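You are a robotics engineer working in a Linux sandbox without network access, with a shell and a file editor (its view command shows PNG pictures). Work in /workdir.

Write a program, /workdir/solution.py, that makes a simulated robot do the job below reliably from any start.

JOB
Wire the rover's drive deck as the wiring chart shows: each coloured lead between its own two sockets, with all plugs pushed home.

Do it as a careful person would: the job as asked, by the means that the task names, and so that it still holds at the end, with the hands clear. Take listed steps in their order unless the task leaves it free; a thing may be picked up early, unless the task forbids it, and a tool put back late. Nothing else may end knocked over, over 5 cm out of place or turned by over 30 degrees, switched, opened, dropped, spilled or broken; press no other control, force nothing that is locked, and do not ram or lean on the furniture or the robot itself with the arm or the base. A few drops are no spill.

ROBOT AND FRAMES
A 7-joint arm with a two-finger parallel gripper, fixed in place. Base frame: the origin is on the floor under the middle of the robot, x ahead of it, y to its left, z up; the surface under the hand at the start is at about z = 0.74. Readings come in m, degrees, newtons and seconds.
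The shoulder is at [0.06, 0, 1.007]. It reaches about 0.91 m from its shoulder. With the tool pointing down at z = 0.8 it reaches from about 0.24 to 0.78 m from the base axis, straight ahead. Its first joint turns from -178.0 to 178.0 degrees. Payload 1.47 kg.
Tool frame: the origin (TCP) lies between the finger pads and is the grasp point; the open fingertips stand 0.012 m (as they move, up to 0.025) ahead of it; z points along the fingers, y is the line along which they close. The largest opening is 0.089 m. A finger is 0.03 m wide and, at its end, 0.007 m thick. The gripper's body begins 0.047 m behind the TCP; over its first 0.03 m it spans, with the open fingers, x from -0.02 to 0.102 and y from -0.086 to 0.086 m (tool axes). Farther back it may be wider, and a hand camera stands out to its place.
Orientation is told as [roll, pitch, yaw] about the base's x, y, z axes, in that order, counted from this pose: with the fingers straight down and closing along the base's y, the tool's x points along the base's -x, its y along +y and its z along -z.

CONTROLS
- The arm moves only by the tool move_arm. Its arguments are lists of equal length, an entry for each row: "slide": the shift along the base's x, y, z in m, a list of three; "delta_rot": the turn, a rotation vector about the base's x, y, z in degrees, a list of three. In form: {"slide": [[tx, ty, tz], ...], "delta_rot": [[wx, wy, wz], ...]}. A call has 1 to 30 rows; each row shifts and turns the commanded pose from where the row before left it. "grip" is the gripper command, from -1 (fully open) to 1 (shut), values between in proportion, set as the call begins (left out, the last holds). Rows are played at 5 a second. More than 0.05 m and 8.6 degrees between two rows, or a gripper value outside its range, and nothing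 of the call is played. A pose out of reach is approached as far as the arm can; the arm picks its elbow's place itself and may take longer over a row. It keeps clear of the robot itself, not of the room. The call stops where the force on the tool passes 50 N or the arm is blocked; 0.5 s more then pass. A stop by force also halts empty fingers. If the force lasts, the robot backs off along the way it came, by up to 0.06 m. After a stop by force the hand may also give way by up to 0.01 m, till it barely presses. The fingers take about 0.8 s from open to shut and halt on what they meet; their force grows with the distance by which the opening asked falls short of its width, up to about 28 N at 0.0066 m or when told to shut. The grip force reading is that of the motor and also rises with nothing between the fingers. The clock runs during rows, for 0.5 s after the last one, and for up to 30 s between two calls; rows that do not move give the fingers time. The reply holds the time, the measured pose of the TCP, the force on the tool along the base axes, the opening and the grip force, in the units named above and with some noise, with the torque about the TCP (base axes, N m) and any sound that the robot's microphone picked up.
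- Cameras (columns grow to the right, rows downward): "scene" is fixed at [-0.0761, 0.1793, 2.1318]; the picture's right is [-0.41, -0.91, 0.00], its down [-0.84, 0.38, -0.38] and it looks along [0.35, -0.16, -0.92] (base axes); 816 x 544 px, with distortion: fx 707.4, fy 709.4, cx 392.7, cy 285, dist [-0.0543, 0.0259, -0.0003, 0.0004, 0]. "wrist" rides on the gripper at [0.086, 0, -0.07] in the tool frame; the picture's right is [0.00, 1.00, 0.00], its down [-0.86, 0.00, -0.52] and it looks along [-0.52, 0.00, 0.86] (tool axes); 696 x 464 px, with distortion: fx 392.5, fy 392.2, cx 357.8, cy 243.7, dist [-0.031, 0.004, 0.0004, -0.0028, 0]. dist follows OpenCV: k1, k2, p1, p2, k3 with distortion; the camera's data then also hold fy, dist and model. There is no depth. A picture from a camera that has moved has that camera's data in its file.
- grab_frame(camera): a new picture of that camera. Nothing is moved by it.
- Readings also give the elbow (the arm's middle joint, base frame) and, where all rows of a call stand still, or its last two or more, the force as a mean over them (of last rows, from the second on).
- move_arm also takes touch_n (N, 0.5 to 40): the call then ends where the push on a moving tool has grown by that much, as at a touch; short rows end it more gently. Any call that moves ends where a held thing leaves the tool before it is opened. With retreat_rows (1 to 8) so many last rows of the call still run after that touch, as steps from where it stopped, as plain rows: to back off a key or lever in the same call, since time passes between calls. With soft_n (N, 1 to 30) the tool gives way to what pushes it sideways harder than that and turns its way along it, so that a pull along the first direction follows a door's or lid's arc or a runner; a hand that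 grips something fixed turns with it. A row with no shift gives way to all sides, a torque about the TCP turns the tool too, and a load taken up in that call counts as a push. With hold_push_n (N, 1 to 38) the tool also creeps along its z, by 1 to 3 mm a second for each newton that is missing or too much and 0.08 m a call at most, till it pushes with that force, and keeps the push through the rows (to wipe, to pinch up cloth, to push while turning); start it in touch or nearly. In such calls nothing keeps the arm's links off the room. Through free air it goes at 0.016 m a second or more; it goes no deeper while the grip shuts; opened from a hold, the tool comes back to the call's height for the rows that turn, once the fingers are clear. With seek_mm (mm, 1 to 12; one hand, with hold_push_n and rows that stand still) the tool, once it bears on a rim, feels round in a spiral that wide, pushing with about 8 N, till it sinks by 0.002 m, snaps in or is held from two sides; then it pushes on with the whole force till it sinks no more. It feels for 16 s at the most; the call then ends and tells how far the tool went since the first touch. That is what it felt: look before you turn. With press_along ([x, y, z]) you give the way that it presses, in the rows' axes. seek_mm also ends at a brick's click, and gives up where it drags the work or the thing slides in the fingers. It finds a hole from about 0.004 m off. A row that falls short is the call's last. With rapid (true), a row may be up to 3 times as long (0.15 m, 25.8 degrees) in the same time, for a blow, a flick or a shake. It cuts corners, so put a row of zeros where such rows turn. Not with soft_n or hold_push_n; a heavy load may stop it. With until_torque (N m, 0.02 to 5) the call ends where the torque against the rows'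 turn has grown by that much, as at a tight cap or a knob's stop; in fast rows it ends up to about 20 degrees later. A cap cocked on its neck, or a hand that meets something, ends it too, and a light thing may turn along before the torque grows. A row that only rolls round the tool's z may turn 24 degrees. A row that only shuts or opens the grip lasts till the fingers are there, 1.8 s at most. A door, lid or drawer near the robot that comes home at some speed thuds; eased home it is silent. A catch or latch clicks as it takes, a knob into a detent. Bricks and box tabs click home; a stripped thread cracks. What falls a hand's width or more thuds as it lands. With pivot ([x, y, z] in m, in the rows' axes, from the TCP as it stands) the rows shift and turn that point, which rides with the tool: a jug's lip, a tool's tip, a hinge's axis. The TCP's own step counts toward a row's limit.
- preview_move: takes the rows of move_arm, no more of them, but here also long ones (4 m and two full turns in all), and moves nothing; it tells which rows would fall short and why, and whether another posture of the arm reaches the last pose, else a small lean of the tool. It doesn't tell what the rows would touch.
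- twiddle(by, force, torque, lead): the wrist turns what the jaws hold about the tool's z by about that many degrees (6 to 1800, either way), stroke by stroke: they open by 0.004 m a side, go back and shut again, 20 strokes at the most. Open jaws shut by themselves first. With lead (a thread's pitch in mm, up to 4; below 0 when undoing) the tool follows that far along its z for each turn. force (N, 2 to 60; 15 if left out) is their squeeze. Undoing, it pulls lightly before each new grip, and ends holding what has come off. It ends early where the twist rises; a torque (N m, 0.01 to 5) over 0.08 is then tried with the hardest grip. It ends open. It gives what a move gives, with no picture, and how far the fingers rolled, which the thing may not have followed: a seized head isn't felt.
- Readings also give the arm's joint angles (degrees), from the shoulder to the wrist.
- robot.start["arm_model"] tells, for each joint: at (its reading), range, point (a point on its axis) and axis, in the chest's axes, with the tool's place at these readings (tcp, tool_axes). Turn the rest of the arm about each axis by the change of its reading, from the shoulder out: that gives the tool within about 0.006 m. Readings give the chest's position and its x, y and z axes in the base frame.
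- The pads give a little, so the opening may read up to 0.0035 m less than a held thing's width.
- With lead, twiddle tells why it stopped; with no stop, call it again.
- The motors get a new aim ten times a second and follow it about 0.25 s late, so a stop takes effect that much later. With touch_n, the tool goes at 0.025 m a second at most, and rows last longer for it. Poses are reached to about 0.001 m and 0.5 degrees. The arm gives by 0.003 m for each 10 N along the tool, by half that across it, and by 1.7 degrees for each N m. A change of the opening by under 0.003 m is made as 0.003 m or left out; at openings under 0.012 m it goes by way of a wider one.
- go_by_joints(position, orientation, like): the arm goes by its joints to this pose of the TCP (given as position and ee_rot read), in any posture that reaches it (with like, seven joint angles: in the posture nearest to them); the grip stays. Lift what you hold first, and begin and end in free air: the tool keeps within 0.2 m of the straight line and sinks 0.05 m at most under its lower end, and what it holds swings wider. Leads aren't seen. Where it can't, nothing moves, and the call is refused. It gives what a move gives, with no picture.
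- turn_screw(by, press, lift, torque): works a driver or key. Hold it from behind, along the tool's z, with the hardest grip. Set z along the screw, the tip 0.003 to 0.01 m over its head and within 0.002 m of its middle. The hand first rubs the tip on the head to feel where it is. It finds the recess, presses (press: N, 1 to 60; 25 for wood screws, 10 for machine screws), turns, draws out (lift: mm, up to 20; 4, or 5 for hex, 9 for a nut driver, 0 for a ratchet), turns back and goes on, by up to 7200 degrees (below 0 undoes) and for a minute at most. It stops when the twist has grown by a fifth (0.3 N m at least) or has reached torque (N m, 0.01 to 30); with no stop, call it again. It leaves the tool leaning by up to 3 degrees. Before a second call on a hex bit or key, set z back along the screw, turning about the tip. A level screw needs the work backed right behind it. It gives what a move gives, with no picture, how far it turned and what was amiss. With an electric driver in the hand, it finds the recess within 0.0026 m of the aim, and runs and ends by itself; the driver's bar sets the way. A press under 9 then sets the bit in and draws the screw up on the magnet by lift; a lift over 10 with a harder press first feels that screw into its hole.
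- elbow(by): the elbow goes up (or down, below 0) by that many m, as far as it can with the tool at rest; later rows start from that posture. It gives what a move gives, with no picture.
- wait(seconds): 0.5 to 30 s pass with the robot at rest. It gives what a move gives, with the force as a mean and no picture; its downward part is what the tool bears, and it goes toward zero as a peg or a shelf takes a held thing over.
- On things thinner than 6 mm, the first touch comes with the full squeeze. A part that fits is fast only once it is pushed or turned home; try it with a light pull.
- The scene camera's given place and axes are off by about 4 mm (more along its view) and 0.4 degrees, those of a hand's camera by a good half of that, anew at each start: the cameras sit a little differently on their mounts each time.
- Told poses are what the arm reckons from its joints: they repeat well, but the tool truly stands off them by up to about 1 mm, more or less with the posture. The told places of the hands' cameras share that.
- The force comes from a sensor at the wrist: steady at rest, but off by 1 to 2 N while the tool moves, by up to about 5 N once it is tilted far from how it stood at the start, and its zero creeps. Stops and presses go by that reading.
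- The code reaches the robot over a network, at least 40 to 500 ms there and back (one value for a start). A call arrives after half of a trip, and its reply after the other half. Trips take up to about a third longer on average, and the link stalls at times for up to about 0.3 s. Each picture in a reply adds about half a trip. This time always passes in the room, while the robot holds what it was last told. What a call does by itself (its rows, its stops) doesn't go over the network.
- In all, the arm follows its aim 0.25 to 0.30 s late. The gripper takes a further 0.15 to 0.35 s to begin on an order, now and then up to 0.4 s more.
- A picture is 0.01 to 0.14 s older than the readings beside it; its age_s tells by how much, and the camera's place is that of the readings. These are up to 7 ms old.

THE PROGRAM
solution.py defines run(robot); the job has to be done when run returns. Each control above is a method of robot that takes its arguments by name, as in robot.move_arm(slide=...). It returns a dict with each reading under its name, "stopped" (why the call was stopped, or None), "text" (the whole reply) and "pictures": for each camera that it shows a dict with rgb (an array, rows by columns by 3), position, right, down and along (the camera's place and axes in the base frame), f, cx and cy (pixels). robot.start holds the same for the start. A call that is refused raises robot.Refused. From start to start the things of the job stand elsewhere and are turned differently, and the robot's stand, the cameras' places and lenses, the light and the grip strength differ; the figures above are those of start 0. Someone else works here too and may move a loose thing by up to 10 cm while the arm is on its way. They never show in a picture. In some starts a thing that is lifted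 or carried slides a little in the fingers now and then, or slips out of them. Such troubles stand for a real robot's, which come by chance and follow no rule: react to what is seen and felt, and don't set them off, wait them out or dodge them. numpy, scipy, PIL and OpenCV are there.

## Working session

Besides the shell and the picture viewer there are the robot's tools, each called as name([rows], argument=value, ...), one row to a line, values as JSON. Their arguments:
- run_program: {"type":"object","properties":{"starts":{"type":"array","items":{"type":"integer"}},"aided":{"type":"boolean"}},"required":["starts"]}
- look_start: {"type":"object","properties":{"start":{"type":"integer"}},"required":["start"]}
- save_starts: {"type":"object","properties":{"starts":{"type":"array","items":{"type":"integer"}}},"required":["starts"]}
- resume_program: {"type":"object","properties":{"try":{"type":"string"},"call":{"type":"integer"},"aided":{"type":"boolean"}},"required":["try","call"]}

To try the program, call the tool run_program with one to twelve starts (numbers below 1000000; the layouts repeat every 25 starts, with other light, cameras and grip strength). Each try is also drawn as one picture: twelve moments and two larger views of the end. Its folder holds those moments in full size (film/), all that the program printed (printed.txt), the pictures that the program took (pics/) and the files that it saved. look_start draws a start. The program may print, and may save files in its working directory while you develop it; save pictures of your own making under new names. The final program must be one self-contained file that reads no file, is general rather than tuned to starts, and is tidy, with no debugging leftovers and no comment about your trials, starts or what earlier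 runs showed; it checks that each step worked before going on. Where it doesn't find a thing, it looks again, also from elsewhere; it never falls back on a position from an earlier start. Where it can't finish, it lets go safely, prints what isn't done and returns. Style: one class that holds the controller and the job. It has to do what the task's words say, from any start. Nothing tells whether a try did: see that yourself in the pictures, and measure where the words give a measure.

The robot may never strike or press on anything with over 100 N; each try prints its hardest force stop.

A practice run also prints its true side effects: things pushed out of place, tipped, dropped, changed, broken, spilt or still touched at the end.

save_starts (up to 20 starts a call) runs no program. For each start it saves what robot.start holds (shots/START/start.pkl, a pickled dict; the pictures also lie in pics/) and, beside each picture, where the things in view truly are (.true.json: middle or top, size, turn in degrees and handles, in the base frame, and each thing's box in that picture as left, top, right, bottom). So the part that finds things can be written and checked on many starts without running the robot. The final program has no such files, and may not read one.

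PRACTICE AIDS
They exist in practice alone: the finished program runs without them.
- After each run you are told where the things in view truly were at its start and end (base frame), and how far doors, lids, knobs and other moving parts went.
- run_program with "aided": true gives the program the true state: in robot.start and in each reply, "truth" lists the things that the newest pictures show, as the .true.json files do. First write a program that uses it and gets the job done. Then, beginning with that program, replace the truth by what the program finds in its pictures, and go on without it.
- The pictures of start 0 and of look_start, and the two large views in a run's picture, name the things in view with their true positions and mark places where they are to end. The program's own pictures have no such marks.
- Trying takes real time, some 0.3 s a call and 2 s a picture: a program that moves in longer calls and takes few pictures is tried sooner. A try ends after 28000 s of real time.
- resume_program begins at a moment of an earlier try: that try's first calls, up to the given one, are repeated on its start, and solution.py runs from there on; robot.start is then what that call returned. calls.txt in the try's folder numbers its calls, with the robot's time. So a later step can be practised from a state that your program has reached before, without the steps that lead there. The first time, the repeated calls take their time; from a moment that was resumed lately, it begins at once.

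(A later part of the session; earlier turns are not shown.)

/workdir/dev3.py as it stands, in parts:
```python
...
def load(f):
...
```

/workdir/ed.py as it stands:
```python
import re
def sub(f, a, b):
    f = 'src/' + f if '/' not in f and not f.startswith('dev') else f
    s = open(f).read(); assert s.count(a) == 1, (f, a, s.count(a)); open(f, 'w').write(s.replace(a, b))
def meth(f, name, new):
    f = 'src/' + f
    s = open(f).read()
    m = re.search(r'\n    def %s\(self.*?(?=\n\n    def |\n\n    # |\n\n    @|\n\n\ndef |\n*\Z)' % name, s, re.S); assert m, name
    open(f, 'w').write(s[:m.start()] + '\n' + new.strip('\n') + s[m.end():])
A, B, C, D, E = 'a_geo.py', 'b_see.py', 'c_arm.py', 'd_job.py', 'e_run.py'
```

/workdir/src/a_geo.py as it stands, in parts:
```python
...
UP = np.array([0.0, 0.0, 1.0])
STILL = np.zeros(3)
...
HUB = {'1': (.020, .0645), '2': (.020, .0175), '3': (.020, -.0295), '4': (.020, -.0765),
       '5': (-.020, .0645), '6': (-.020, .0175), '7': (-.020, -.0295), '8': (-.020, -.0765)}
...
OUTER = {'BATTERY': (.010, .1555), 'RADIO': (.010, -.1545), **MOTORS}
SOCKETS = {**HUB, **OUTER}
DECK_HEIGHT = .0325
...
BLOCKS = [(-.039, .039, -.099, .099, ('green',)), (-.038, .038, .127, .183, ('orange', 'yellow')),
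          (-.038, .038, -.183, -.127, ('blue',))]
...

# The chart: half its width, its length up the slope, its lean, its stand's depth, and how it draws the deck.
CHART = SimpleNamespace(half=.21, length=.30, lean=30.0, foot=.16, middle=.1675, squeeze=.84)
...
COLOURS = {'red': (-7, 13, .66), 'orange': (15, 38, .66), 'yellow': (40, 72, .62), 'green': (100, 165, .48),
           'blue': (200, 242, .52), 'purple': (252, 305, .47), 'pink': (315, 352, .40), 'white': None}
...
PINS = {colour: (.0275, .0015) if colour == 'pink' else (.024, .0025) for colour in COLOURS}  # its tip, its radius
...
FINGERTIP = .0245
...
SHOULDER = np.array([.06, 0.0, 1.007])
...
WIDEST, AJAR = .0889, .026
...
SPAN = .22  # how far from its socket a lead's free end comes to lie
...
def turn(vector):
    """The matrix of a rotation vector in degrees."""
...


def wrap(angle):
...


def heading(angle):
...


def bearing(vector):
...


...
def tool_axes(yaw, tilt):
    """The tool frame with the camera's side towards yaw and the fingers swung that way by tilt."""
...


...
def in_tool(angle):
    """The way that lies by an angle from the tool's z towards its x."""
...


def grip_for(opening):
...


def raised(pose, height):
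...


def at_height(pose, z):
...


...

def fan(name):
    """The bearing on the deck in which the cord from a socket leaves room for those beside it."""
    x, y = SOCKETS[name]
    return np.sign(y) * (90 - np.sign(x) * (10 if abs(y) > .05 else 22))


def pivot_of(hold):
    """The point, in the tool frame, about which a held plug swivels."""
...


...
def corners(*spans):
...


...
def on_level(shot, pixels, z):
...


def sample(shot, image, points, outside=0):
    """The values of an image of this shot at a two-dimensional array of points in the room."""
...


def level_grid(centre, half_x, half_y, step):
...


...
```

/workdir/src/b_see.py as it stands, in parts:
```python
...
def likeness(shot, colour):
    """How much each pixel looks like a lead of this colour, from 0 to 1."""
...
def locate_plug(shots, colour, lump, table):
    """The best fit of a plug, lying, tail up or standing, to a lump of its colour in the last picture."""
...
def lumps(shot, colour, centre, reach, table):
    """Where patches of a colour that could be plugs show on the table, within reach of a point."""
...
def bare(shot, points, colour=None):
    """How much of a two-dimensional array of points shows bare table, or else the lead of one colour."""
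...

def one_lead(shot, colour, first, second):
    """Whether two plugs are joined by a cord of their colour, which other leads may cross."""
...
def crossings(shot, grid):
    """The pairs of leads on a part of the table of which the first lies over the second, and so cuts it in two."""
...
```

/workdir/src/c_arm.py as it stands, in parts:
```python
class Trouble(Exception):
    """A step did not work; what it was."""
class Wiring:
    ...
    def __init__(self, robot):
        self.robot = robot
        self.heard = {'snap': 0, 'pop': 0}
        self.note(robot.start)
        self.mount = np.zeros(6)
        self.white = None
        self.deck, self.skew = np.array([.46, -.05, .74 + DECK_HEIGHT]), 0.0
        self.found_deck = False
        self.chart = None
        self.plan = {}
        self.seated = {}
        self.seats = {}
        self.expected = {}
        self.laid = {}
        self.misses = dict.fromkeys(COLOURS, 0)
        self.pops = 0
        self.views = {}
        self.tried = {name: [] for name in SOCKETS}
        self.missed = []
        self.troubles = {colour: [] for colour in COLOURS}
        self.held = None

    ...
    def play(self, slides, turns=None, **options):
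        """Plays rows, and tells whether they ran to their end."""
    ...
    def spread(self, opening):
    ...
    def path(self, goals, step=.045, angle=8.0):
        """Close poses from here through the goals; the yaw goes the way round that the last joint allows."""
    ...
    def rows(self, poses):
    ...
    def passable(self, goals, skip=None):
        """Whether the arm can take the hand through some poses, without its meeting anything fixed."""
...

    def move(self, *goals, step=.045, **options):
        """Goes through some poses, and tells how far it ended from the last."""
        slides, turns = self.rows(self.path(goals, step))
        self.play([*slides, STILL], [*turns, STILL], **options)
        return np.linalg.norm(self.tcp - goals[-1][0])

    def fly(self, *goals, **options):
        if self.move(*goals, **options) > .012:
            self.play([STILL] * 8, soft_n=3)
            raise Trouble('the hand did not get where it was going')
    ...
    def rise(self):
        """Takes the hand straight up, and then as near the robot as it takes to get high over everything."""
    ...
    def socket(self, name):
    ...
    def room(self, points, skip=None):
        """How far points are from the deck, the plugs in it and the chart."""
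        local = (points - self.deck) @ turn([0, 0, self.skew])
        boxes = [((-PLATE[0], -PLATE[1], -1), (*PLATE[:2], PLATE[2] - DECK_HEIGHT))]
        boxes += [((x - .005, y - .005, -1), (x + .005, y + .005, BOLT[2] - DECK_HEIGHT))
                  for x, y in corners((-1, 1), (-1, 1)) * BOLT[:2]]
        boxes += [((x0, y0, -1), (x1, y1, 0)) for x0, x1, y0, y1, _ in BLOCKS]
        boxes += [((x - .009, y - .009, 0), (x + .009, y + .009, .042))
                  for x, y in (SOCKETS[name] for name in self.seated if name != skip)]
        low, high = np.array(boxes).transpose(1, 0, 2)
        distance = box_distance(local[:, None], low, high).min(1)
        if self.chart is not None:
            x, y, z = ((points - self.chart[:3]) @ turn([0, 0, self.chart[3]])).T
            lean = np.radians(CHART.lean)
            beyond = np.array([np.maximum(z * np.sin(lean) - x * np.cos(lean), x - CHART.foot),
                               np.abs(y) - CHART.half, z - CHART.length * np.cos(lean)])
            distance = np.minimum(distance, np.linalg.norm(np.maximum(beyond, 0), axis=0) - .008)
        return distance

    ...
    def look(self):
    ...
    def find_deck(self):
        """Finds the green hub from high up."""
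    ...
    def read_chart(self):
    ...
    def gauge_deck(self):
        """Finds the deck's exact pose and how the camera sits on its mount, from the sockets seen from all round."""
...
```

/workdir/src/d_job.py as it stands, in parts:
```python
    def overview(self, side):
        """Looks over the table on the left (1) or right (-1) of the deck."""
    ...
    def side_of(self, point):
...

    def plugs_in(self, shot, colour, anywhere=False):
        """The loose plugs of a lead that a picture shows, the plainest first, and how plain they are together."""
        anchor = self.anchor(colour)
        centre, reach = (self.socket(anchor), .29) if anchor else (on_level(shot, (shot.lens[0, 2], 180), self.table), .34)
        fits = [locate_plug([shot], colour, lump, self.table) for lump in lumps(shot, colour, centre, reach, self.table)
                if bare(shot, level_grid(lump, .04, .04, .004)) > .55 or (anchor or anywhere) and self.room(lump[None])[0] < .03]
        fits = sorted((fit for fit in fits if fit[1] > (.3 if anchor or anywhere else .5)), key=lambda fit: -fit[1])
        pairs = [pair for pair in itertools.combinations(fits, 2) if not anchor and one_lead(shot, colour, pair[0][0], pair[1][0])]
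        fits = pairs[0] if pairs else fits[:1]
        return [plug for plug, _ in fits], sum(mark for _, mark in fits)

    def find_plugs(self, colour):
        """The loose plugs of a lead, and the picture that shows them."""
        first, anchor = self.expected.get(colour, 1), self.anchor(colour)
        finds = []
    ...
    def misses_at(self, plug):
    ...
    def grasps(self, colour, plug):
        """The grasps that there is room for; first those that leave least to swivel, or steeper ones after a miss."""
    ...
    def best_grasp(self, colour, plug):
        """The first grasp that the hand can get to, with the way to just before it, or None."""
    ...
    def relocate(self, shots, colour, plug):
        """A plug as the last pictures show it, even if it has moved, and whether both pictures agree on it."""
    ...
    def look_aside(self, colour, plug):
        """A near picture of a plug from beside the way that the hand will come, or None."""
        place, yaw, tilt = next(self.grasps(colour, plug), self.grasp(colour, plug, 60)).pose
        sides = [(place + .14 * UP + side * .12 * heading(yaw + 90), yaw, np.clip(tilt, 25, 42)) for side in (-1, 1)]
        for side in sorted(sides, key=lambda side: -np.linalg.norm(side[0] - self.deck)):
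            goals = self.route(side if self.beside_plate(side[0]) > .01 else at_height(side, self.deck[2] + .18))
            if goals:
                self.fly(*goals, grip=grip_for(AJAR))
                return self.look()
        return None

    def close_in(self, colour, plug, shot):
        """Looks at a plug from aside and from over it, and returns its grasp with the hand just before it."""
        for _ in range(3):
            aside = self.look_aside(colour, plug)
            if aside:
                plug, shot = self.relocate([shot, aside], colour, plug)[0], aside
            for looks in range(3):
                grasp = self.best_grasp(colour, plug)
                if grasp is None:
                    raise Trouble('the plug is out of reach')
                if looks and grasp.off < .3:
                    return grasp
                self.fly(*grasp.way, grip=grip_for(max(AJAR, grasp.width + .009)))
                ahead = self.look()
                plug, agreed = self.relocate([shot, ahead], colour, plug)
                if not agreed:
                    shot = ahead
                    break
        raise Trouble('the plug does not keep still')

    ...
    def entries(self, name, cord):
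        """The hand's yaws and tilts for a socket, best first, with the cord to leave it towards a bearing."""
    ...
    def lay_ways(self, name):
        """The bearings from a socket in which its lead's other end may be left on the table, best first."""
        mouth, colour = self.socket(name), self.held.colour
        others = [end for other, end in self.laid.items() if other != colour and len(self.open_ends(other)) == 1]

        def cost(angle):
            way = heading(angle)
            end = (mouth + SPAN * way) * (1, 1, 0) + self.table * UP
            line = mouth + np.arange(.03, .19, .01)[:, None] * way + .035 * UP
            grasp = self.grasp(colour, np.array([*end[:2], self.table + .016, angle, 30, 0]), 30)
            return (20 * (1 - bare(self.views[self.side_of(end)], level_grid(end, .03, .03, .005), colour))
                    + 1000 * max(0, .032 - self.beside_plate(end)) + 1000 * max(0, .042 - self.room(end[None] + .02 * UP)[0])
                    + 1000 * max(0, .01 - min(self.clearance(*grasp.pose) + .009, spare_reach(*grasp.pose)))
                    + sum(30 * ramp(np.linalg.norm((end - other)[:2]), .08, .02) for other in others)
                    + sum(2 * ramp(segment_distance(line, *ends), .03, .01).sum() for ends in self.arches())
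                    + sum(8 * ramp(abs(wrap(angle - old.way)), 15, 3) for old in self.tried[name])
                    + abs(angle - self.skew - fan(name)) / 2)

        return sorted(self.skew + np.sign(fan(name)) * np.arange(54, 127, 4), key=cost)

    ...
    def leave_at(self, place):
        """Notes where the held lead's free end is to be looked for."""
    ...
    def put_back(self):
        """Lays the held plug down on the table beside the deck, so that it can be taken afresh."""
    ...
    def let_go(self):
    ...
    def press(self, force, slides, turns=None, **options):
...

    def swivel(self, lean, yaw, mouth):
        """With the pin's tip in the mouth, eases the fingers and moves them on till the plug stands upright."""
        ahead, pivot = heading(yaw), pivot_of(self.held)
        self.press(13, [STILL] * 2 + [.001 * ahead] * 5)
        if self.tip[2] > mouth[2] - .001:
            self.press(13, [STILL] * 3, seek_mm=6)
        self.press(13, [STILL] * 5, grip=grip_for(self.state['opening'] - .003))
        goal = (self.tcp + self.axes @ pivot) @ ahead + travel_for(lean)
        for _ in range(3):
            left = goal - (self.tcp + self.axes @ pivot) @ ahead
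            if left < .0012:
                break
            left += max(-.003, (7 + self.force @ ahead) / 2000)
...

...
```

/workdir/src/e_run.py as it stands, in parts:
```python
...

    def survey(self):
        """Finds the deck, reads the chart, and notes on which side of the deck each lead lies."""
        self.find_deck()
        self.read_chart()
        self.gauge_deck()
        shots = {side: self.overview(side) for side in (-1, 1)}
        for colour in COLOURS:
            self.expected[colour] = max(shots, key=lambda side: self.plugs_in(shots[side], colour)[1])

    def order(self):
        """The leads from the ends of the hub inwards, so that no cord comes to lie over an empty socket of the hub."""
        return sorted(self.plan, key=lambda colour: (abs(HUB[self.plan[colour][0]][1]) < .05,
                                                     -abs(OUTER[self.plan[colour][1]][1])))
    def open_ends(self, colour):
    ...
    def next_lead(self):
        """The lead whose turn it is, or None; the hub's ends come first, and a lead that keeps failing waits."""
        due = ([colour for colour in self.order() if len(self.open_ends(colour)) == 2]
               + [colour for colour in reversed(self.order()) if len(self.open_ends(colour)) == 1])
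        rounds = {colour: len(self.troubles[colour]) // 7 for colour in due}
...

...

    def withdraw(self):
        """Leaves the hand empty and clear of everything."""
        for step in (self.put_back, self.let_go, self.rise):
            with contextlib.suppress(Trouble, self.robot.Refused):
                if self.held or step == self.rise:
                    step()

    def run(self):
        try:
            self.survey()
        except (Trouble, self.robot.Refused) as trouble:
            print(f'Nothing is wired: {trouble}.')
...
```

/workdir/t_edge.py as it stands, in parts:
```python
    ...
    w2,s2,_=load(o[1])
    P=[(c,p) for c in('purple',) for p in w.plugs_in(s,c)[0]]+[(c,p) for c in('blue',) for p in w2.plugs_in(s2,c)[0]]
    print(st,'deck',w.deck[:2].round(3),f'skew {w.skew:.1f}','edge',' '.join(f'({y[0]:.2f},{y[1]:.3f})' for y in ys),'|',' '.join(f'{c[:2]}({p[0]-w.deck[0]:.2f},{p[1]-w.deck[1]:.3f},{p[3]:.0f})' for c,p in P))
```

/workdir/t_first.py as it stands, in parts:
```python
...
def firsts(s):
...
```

View /workdir/v/a.png

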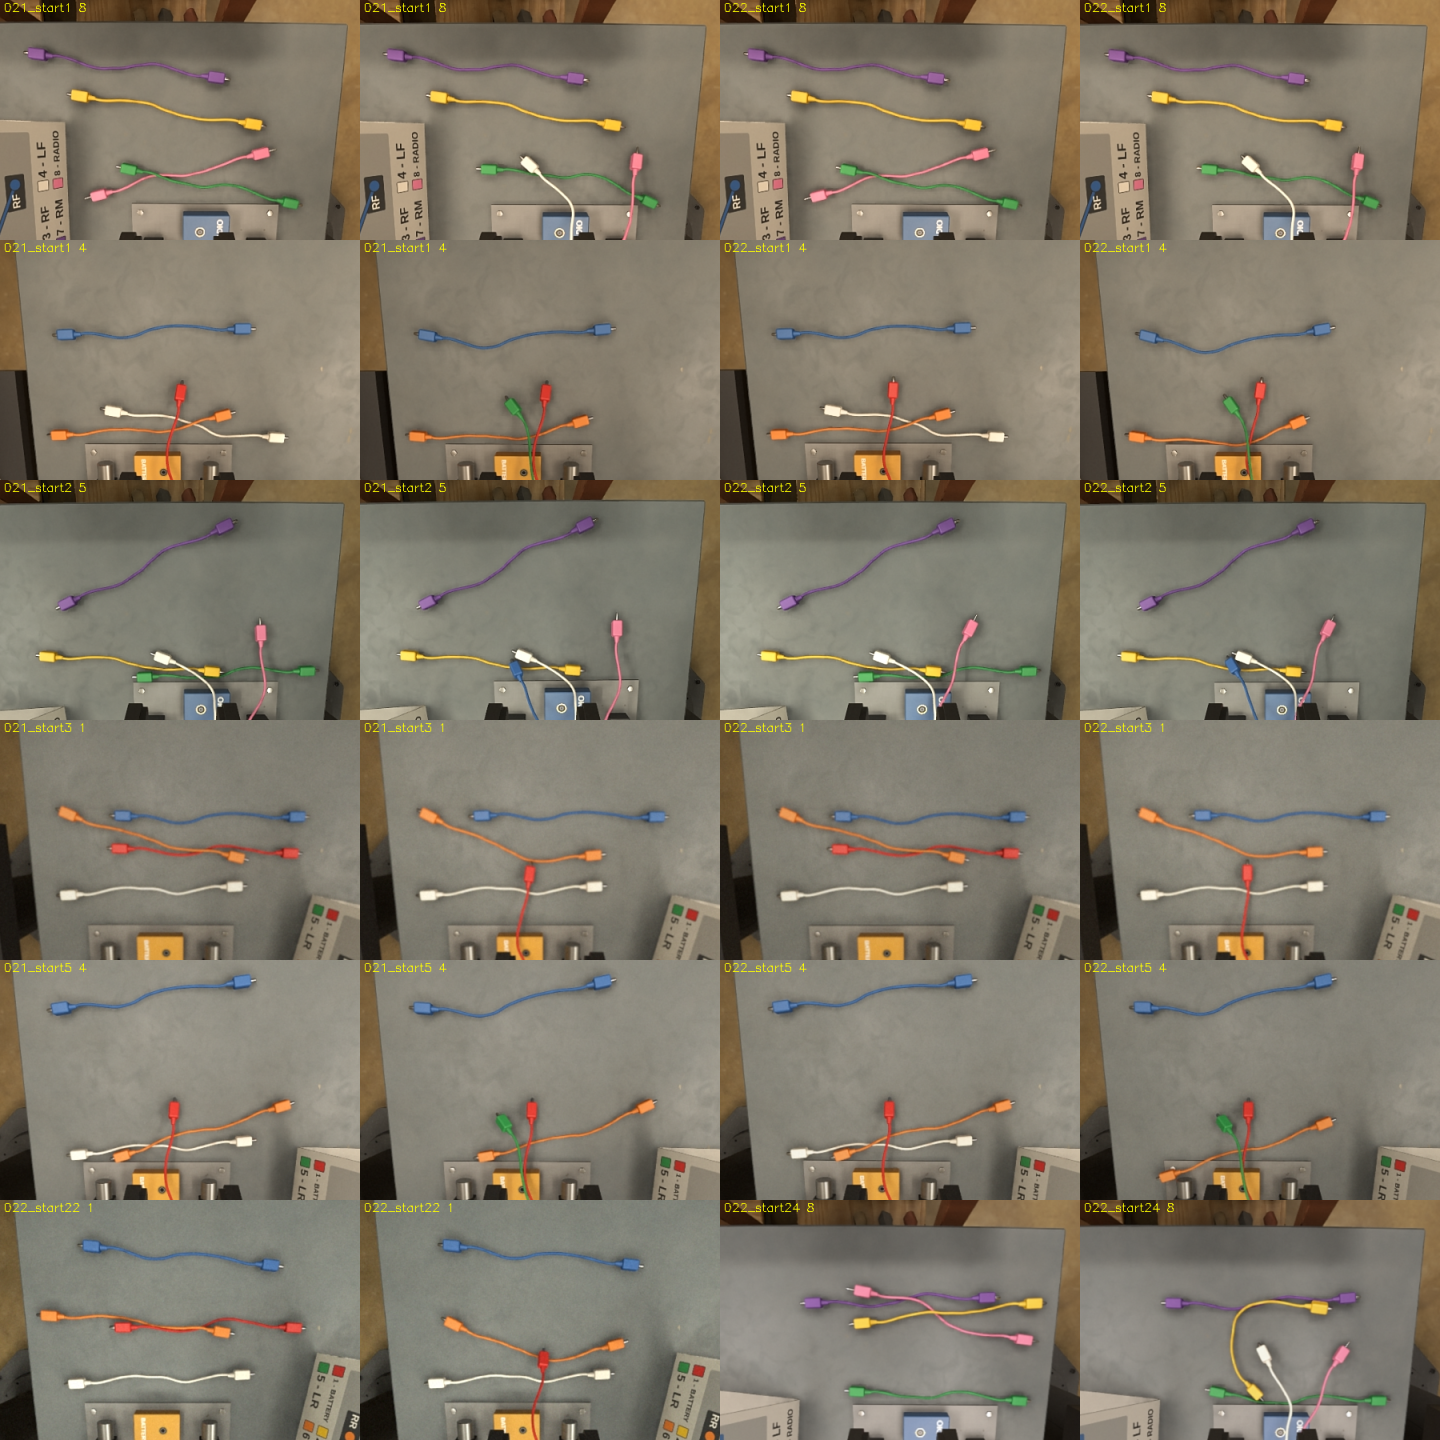

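```bash
cd /workdir && python3 - <<'E'
from ed import *
# room beside the table, fan
sub(A,'''# The chart: half''','''# The counter that stands beside the table, and the things on it: y up to which they reach, and their height.
COUNTER = ((-.515, .095), (-.58, .3))
# The bearing in which the cord from a socket of the hub leaves room for those beside it.
FAN = {'1': 76, '2': 68, '3': -68, '4': -82, '5': 104, '6': 110, '7': -118, '8': -92}

# The chart: half''')
sub(A,'''def fan(name):
    """The bearing on the deck in which the cord from a socket leaves room for those beside it."""
    x, y = SOCKETS[name]
    return np.sign(y) * (90 - np.sign(x) * (10 if abs(y) > .05 else 22))


''','')
sub(C,'''"""How far points are from the deck, the plugs in it and the chart."""''','''"""How far points are from the deck, the plugs in it, the counter and the chart."""''')
sub(C,'''        boxes += [((x0, y0, -1), (x1, y1, 0)) for x0, x1, y0, y1, _ in BLOCKS]
''','''        boxes += [((x0, y0, -1), (x1, y1, 0)) for x0, x1, y0, y1, _ in BLOCKS]
        boxes += [((-1, -2, -1), (1, y, z)) for y, z in COUNTER]
''')
meth(C,'move','''
    def move(self, *goals, step=.045, **options):
        """Goes through some poses, and tells how far it ended from the last."""
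        slides, turns = self.rows(self.path(goals, step))
        parts = (np.linalg.norm(turns, axis=1) // 8.5).astype(int) + 1
        slides, turns = (np.repeat(rows / parts[:, None], parts, axis=0) for rows in (slides, turns))
        self.play([*slides, STILL], [*turns, STILL], **options)
        return np.linalg.norm(self.tcp - goals[-1][0])
''')
sub(D,"key=lambda side: -np.linalg.norm(side[0] - self.deck)):","key=lambda side: abs(np.linalg.norm((side[0] - self.deck)[:2]) - .38)):")
sub(D,"abs(angle - self.skew - fan(name)) / 2)","abs(angle - self.skew - middle) / 2)")
sub(D,"return sorted(self.skew + np.sign(fan(name)) * np.arange(54, 127, 4), key=cost)","return sorted(self.skew + np.sign(middle) * np.arange(52, 129, 4), key=cost)")
sub(D,'''        mouth, colour = self.socket(name), self.held.colour
        others =''','''        mouth, colour = self.socket(name), self.held.colour
        middle = FAN.get(name, np.copysign(90, SOCKETS[name][1]))
        others =''')
E
cat t_plan.py; grep -n "fan" src/*.py
```

```text
from dev3 import *
PLAN={'red': ('1', 'BATTERY'), 'orange': ('6', 'RR'), 'yellow': ('2', 'LM'), 'green': ('5', 'LR'), 'blue': ('3', 'RF'), 'purple': ('7', 'RM'), 'pink': ('8', 'RADIO'), 'white': ('4', 'LF')}
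for run in sys.argv[1:]:
    w,s,q=load(f'runs/{run}/q009.pkl'); w.plan=PLAN; w.views={1:s,-1:load(f'runs/{run}/q008.pkl')[1]}
    print(run,w.deck,w.skew,w.chart)
    def hold(c,a=30): return SimpleNamespace(colour=c,tip=np.array([-.0065,0,.0255])+PINS[c][0]*in_tool(a),angle=a,tries=0)
    ways={}
    for c in w.order():
        w.held=hold(c); n=PLAN[c][0]; t=time.time(); way=ways[c]=w.lay_ways(n)[0]
        w.axes=tool_axes(way+180,30); w.tcp=w.socket(n)+.15*UP; w.state['joint angles'][6]=wrap(bearing(w.tcp-SHOULDER)-way-180)
        e=w.entries(n,way); w.leave_at(w.socket(n)+SPAN*heading(way))
        print(' ',c,n,f'way {way:.0f}',(w.laid[c]-w.deck)[:2].round(3),[f'{wrap(y+180-way):.0f}/{t_+30:.0f}' for y,t_ in e[:4]],f'{time.time()-t:.1f}s'); w.seated[n]=c
    for c in w.order()[::-1]:
        w.held=hold(c); a,n=PLAN[c]; cord=bearing(w.socket(a)-w.socket(n))
        p=np.array([*w.laid[c][:2],w.table+.009,ways[c],0,0]); g=next(w.grasps(c,p),None); p2=p+(0,0,.007,0,30,0); g2=next(w.grasps(c,p2),None)
        w.axes=tool_axes(ways[c],30); w.tcp=w.laid[c]; w.state['joint angles'][6]=wrap(bearing(w.tcp-SHOULDER)-ways[c])
        e=w.entries(n,cord); print(' ',c,n,'grasp',g and g.angle,g2 and g2.angle,[f'{y:.0f}({wrap(y+180-cord):.0f})/{t_+30:.0f}' for y,t_ in e[:4]]); w.seated[n]=c
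```

```bash
cd /workdir && python3 - <<'E'
from ed import *
meth(D,'plugs_in','''
    def plugs_in(self, shot, colour, anywhere=False):
        """The loose plugs of a lead that a picture shows, the likeliest first, and how likely they are together."""
        anchor = self.anchor(colour)
        centre, reach = (self.socket(anchor), .29) if anchor else (on_level(shot, (shot.lens[0, 2], 180), self.table), .34)
        fits = [locate_plug([shot], colour, lump, self.table) for lump in lumps(shot, colour, centre, reach, self.table)
                if bare(shot, level_grid(lump, .04, .04, .004)) > .55 or (anchor or anywhere) and self.room(lump[None])[0] < .03]
        fits = [(plug, mark / 2 if self.misses_at(plug) and not anchor else mark)
                for plug, mark in fits if mark > (.3 if anchor or anywhere else .5)]
        fits.sort(key=lambda fit: -fit[1])
        pairs = [pair for pair in itertools.combinations(fits, 2) if not anchor and one_lead(shot, colour, pair[0][0], pair[1][0])]
        fits = pairs[0] if pairs else fits[:1]
        return [plug for plug, _ in fits], sum(mark for _, mark in fits)
''')
sub(D,'''    def plugs_in(self''','''    def free_ends(self, but):
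        """Where the other leads that have one end plugged in were left with their other end."""
        return {colour: end for colour, end in self.laid.items() if colour != but and len(self.open_ends(colour)) == 1}

    def plugs_in(self''')
sub(D,'''        others = [end for other, end in self.laid.items() if other != colour and len(self.open_ends(other)) == 1]
''','')
sub(D,"for other in others)\n","for other in self.free_ends(colour).values())\n")
meth(D,'close_in','''
    def comb(self, colour, grasp, shots):
        """If another lead's free end would be shut in between the fingers, pushes it aside; tells whether it did."""
        place, yaw, tilt = grasp.pose
        gap = corners(np.arange(-.016, .017, .002), np.arange(-.013, .014, .001), np.arange(-.01, .025, .002))
        gap, taken = gap @ tool_axes(yaw, tilt).T, np.zeros(len(gap), bool)
        for other, end in self.free_ends(colour).items():
            seen = [sample(shot, likeness(shot, other) * (1 - shot.mimics[other]), place + gap[None])[0] for shot in shots]
            taken |= (np.min(seen, axis=0) > .5) & (self.side_of(end) == self.side_of(place))
        if taken.sum() < 60:
            return False
        aside = heading(yaw + 90) * np.sign(gap[taken].mean(0) @ heading(yaw + 90))
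        start = at_height((grasp.plug[:3] + .04 * heading(yaw) - .008 * aside, yaw, 8), self.table + FINGERTIP + .004)
        for stroke in (.048, .036):
            if self.passable([raised(start, .045), start, (start[0] + stroke * aside, yaw, 8)]):
                self.spread(0)
                self.fly(raised(start, .045), raised(start, .025))
                self.move(start, touch_n=4)
                self.move((self.tcp + stroke * aside, yaw, 8), touch_n=8)
                self.move(raised(self.pose, .06))
                return True
        return False

    def close_in(self, colour, plug, shot):
        """Looks at a plug from aside and from over it, and returns its grasp with the hand just before it."""
        for attempt in range(4):
            aside = self.look_aside(colour, plug)
            if aside:
                plug, shot = self.relocate([shot, aside], colour, plug)[0], aside
            shots = [shot]
            for _ in range(3):
                grasp = self.best_grasp(colour, plug)
                if grasp is None:
                    raise Trouble('the plug is out of reach')
                if len(shots) > 1 and grasp.off < .3:
                    if attempt < 2 and self.anchor(colour) and self.comb(colour, grasp, shots):
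                        break
                    return grasp
                self.fly(*grasp.way, grip=grip_for(max(AJAR, grasp.width + .009)))
                shots = [shot, self.look()]
                plug, agreed = self.relocate(shots, colour, plug)
                if not agreed:
                    break
            shot = shots[-1]
        raise Trouble('the plug does not keep still')
''')
sub(D,'''        ahead, pivot = heading(yaw), pivot_of(self.held)
        self.press(13, [STILL] * 2 + [.001 * ahead] * 5)
        if self.tip[2] > mouth[2] - .001:
            self.press(13, [STILL] * 3, seek_mm=6)
        self.press(13, [STILL] * 5, grip=grip_for(self.state['opening'] - .003))
''','''        ahead = heading(yaw)
        self.press(13, [STILL] * 2 + [.001 * ahead] * 5)
        if self.tip[2] > mouth[2] - .001:
            self.press(13, [STILL] * 3, seek_mm=6)
        self.ease()
        pivot = pivot_of(self.held)
''')
sub(D,'''    def swivel(self''','''    def ease(self):
        """Eases the fingers on the pressed-down plug; one that was held by its edges may roll flat and is taken anew."""
        for _ in range(2):
            tip = self.tip
            if self.press(13, [STILL] * 5, grip=grip_for(self.state['opening'] - .003)):
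                return
            self.spread(0)
            self.held.tip = (tip - self.tcp) @ self.axes * (1, 0, 1)
            self.press(13, [STILL] * 4)

    def swivel(self''')
meth(E,'survey','''
    def survey(self):
        """Finds the deck, reads the chart, and notes where the leads lie and in which order they can be taken."""
        self.find_deck()
        self.read_chart()
        self.gauge_deck()
        shots = {side: self.overview(side) for side in (-1, 1)}
        for colour in COLOURS:
            self.expected[colour] = max(shots, key=lambda side: self.plugs_in(shots[side], colour)[1])
        self.order = self.untangled([pair for side, shot in shots.items() for pair in crossings(
            shot, level_grid(self.deck + (.06, side * .335, .004 - DECK_HEIGHT), .26, .14, .001))])
''')
meth(E,'order','''
    def inwards(self):
        """The leads from the ends of the hub inwards, so that no cord comes to lie over an empty socket of the hub."""
        return sorted(self.plan, key=lambda colour: (abs(HUB[self.plan[colour][0]][1]) < .05,
                                                     -abs(OUTER[self.plan[colour][1]][1])))

    def untangled(self, crossed):
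        """The order that takes a lead before those that it lies on, and else keeps neighbours in the hub in turn."""
        weights = dict.fromkeys(crossed, 10)
        for pair in itertools.combinations(self.inwards(), 2):
            first, second = (np.array(HUB[self.plan[colour][0]]) for colour in pair)
            weights.setdefault(pair, (.04 / np.linalg.norm(first - second)) ** 4 * (1 if abs(first[1]) > .05 else .1))
        return min(itertools.permutations(self.inwards()),
                   key=lambda order: sum(weights.get(pair, 0) for pair in itertools.combinations(order[::-1], 2)))
''')
sub(E,"for colour in self.order() if","for colour in self.order if")
sub(E,"reversed(self.order())","reversed(self.inwards())")
meth(E,'withdraw','''
    def withdraw(self):
        """Leaves the hand empty and clear of everything."""
        try:
            if self.held:
                self.put_back()
            self.rise()
        except (Trouble, self.robot.Refused):
            with contextlib.suppress(Trouble, self.robot.Refused):
                self.let_go()
''')
sub(C,"        self.plan = {}\n","        self.plan = {}\n        self.order = []\n")
E
cat > t_plan.py <<'E'
from dev3 import *
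from t_first import firsts
PLAN={'red': ('1', 'BATTERY'), 'orange': ('6', 'RR'), 'yellow': ('2', 'LM'), 'green': ('5', 'LR'), 'blue': ('3', 'RF'), 'purple': ('7', 'RM'), 'pink': ('8', 'RADIO'), 'white': ('4', 'LF')}
for st in sys.argv[1:]:
    o=firsts(int(st))
    w,s,q=load(o[1]); w.plan={c:PLAN[c] for c in COLOURS}; w.views={1:s,-1:load(o[-1])[1]}
    t=time.time(); cr=[p for side,shot in w.views.items() for p in crossings(shot, level_grid(w.deck + (.06, side * .335, .004 - DECK_HEIGHT), .26, .14, .001))]
    w.order=w.untangled(cr)
    print(st,w.deck[:2],cr,w.order,f'{time.time()-t:.1f}s')
    def hold(c,a=30): return SimpleNamespace(colour=c,tip=np.array([-.0065,0,.0255])+PINS[c][0]*in_tool(a),angle=a,tries=0)
    print('  purple grasps',[[g.angle for g in w.grasps('purple',p)][:2] for p in w.plugs_in(w.views[-1],'purple')[0]])
    out=[]
    for c in w.order:
        w.held=hold(c); n=PLAN[c][0]; way=w.lay_ways(n)[0]
        w.axes=tool_axes(way+180,30); w.tcp=w.socket(n)+.15*UP; w.state['joint angles'][6]=wrap(bearing(w.tcp-SHOULDER)-way-180)
        e=w.entries(n,way); w.leave_at(w.socket(n)+SPAN*heading(way))
        out.append(f'{n}:{way:.0f}'+''.join(f'({wrap(y+180-way):.0f}/{t_+30:.0f})' for y,t_ in e[:1])); w.seated[n]=c
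    print('  ',*out)
E
python3 t_plan.py 0 1 2 3 5 6 7 8 14 16 17 20 21 22 23 24
```

```text
0 [ 0.3943 -0.0515] [] ('red', 'pink', 'white', 'green', 'blue', 'orange', 'yellow', 'purple') 0.3s
  purple grasps [[30, 34], [30, 34]]
   1:76(1/4) 8:-92(25/4) 4:-80(-45/4) 5:104(-12/14) 3:-68(-20/4) 6:84(-30/4) 2:52(48/4) 7:-112(23/14)
1 [ 0.3945 -0.0999] [('orange', 'white'), ('green', 'pink')] ('red', 'green', 'pink', 'orange', 'white', 'blue', 'yellow', 'purple') 0.3s
  purple grasps [[44, 50], [56, 62]]
   1:76(-6/4) 5:104(-5/4) 8:-92(-42/4) 6:84(7/4) 4:-80(-51/4) 3:-68(-57/4) 2:52(40/4) 7:-112(15/14)
2 [ 0.3952 -0.0998] [('yellow', 'green')] ('red', 'pink', 'white', 'blue', 'yellow', 'green', 'orange', 'purple') 0.3s
  purple grasps [[44, 50], [30, 34]]
   1:76(-7/4) 8:-92(18/4) 4:-80(-51/4) 3:-68(3/4) 2:96(-4/4) 5:104(-50/4) 6:128(-37/14) 7:-112(15/14)
3 [ 0.4445 -0.1489] [('orange', 'red')] ('pink', 'white', 'orange', 'red', 'green', 'blue', 'yellow', 'purple') 0.3s
  purple grasps [[44, 50], [62, 68]]
   8:-92(0/4) 4:-80(-9/4) 6:100(-15/4) 1:76(-43/4) 5:124(58/4) 3:-68(-1/14) 2:52(35/4) 7:-112(26/14)
5 [0.496  0.0009] [('orange', 'white'), ('pink', 'green')] ('red', 'pink', 'green', 'orange', 'white', 'blue', 'yellow', 'purple') 0.4s
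  purple grasps [[30, 34], [30, 34]]
   1:76(7/4) 8:-92(22/4) 5:104(-50/4) 6:84(-7/4) 4:-80(-49/4) 3:-68(34/4) 2:52(40/4) 7:-112(18/14)
6 [ 0.4959 -0.0508] [] ('red', 'pink', 'white', 'green', 'blue', 'orange', 'yellow', 'purple') 0.3s
  purple grasps [[44, 50], [68, 78]]
   1:76(1/4) 8:-92(15/4) 4:-80(-41/4) 5:104(-42/4) 3:-68(28/4) 6:84(-29/4) 2:52(34/4) 7:-112(26/14)
7 [ 0.5445 -0.0504] [] ('red', 'pink', 'white', 'green', 'blue', 'orange', 'yellow', 'purple') 0.3s
  purple grasps [[44, 50], [56, 62]]
   1:76(1/4) 8:-92(17/4) 4:-80(-39/4) 5:104(-57/4) 3:-68(29/4) 6:84(-28/4) 2:52(34/4) 7:-112(12/14)
8 [ 0.4957 -0.0498] [] ('red', 'pink', 'white', 'green', 'blue', 'orange', 'yellow', 'purple') 0.3s
  purple grasps [[44, 50], [30, 34]]
   1:76(1/4) 8:-92(15/4) 4:-80(-40/4) 5:104(-57/4) 3:-68(28/4) 6:84(-28/4) 2:72(14/4) 7:-112(26/14)
14 [ 0.3931 -0.0007] [] ('red', 'pink', 'white', 'green', 'blue', 'orange', 'yellow', 'purple') 0.3s
  purple grasps [[30, 34], [30, 34]]
   1:76(-6/4) 8:-92(18/4) 4:-80(-53/4) 5:104(-48/4) 3:-68(-27/4) 6:84(-21/4) 2:52(41/4) 7:-112(16/14)
16 [ 0.4449 -0.0502] [] ('red', 'pink', 'white', 'green', 'blue', 'orange', 'yellow', 'purple') 0.4s
  purple grasps [[30, 34], [30, 34]]
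   1:76(1/4) 8:-92(13/4) 4:-80(-42/4) 5:104(-57/4) 3:-68(-18/4) 6:84(-29/4) 2:52(33/4) 7:-112(25/14)
17 [0.3942 0.0494] [] ('red', 'pink', 'white', 'green', 'blue', 'orange', 'yellow', 'purple') 0.3s
  purple grasps [[44, 50], [30, 34]]
   1:76(2/4) 8:-92(27/4) 4:-80(-44/4) 5:104(-9/14) 3:-68(-19/4) 6:84(-27/4) 2:52(34/4) 7:-112(26/14)
20 [ 0.4957 -0.0006] [('yellow', 'green')] ('red', 'pink', 'white', 'blue', 'yellow', 'green', 'orange', 'purple') 0.3s
  purple grasps [[44, 50], [30, 34]]
   1:76(7/4) 8:-92(22/4) 4:-80(-49/4) 3:-68(4/4) 2:96(-4/4) 5:104(-50/4) 6:128(-35/14) 7:-112(18/14)
21 [ 0.4447 -0.0492] [] ('red', 'pink', 'white', 'green', 'blue', 'orange', 'yellow', 'purple') 0.3s
  purple grasps [[30, 34], [30, 34]]
   1:76(1/4) 8:-92(13/4) 4:-80(-42/4) 5:104(-56/4) 3:-68(-18/4) 6:84(-29/4) 2:52(34/4) 7:-112(25/14)
22 [0.4959 0.0012] [('orange', 'red')] ('pink', 'white', 'orange', 'red', 'green', 'blue', 'yellow', 'purple') 0.3s
  purple grasps [[44, 50], [56, 62]]
   8:-92(7/4) 4:-80(-4/4) 6:100(-7/4) 1:76(-38/4) 5:124(50/4) 3:-68(34/4) 2:52(40/4) 7:-112(18/14)
23 [0.4956 0.0491] [('red', 'blue'), ('white', 'orange')] ('red', 'pink', 'white', 'green', 'blue', 'orange', 'yellow', 'purple') 0.4s
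  purple grasps [[30, 34], [30, 34]]
   1:76(-2/4) 8:-92(28/4) 4:-80(-44/4) 5:104(-44/4) 3:-68(-20/4) 6:84(-30/4) 2:52(46/4) 7:-112(24/14)
24 [0.4454 0.049 ] [('yellow', 'pink'), ('pink', 'purple')] ('red', 'green', 'orange', 'yellow', 'pink', 'white', 'blue', 'purple') 0.3s
  purple grasps [[30, 34], [30, 34]]
   1:76(-0/4) 5:104(-12/4) 6:84(2/4) 2:52(33/4) 8:-92(43/4) 4:-80(-44/4) 3:-68(-4/14) 7:-112(25/14)
```

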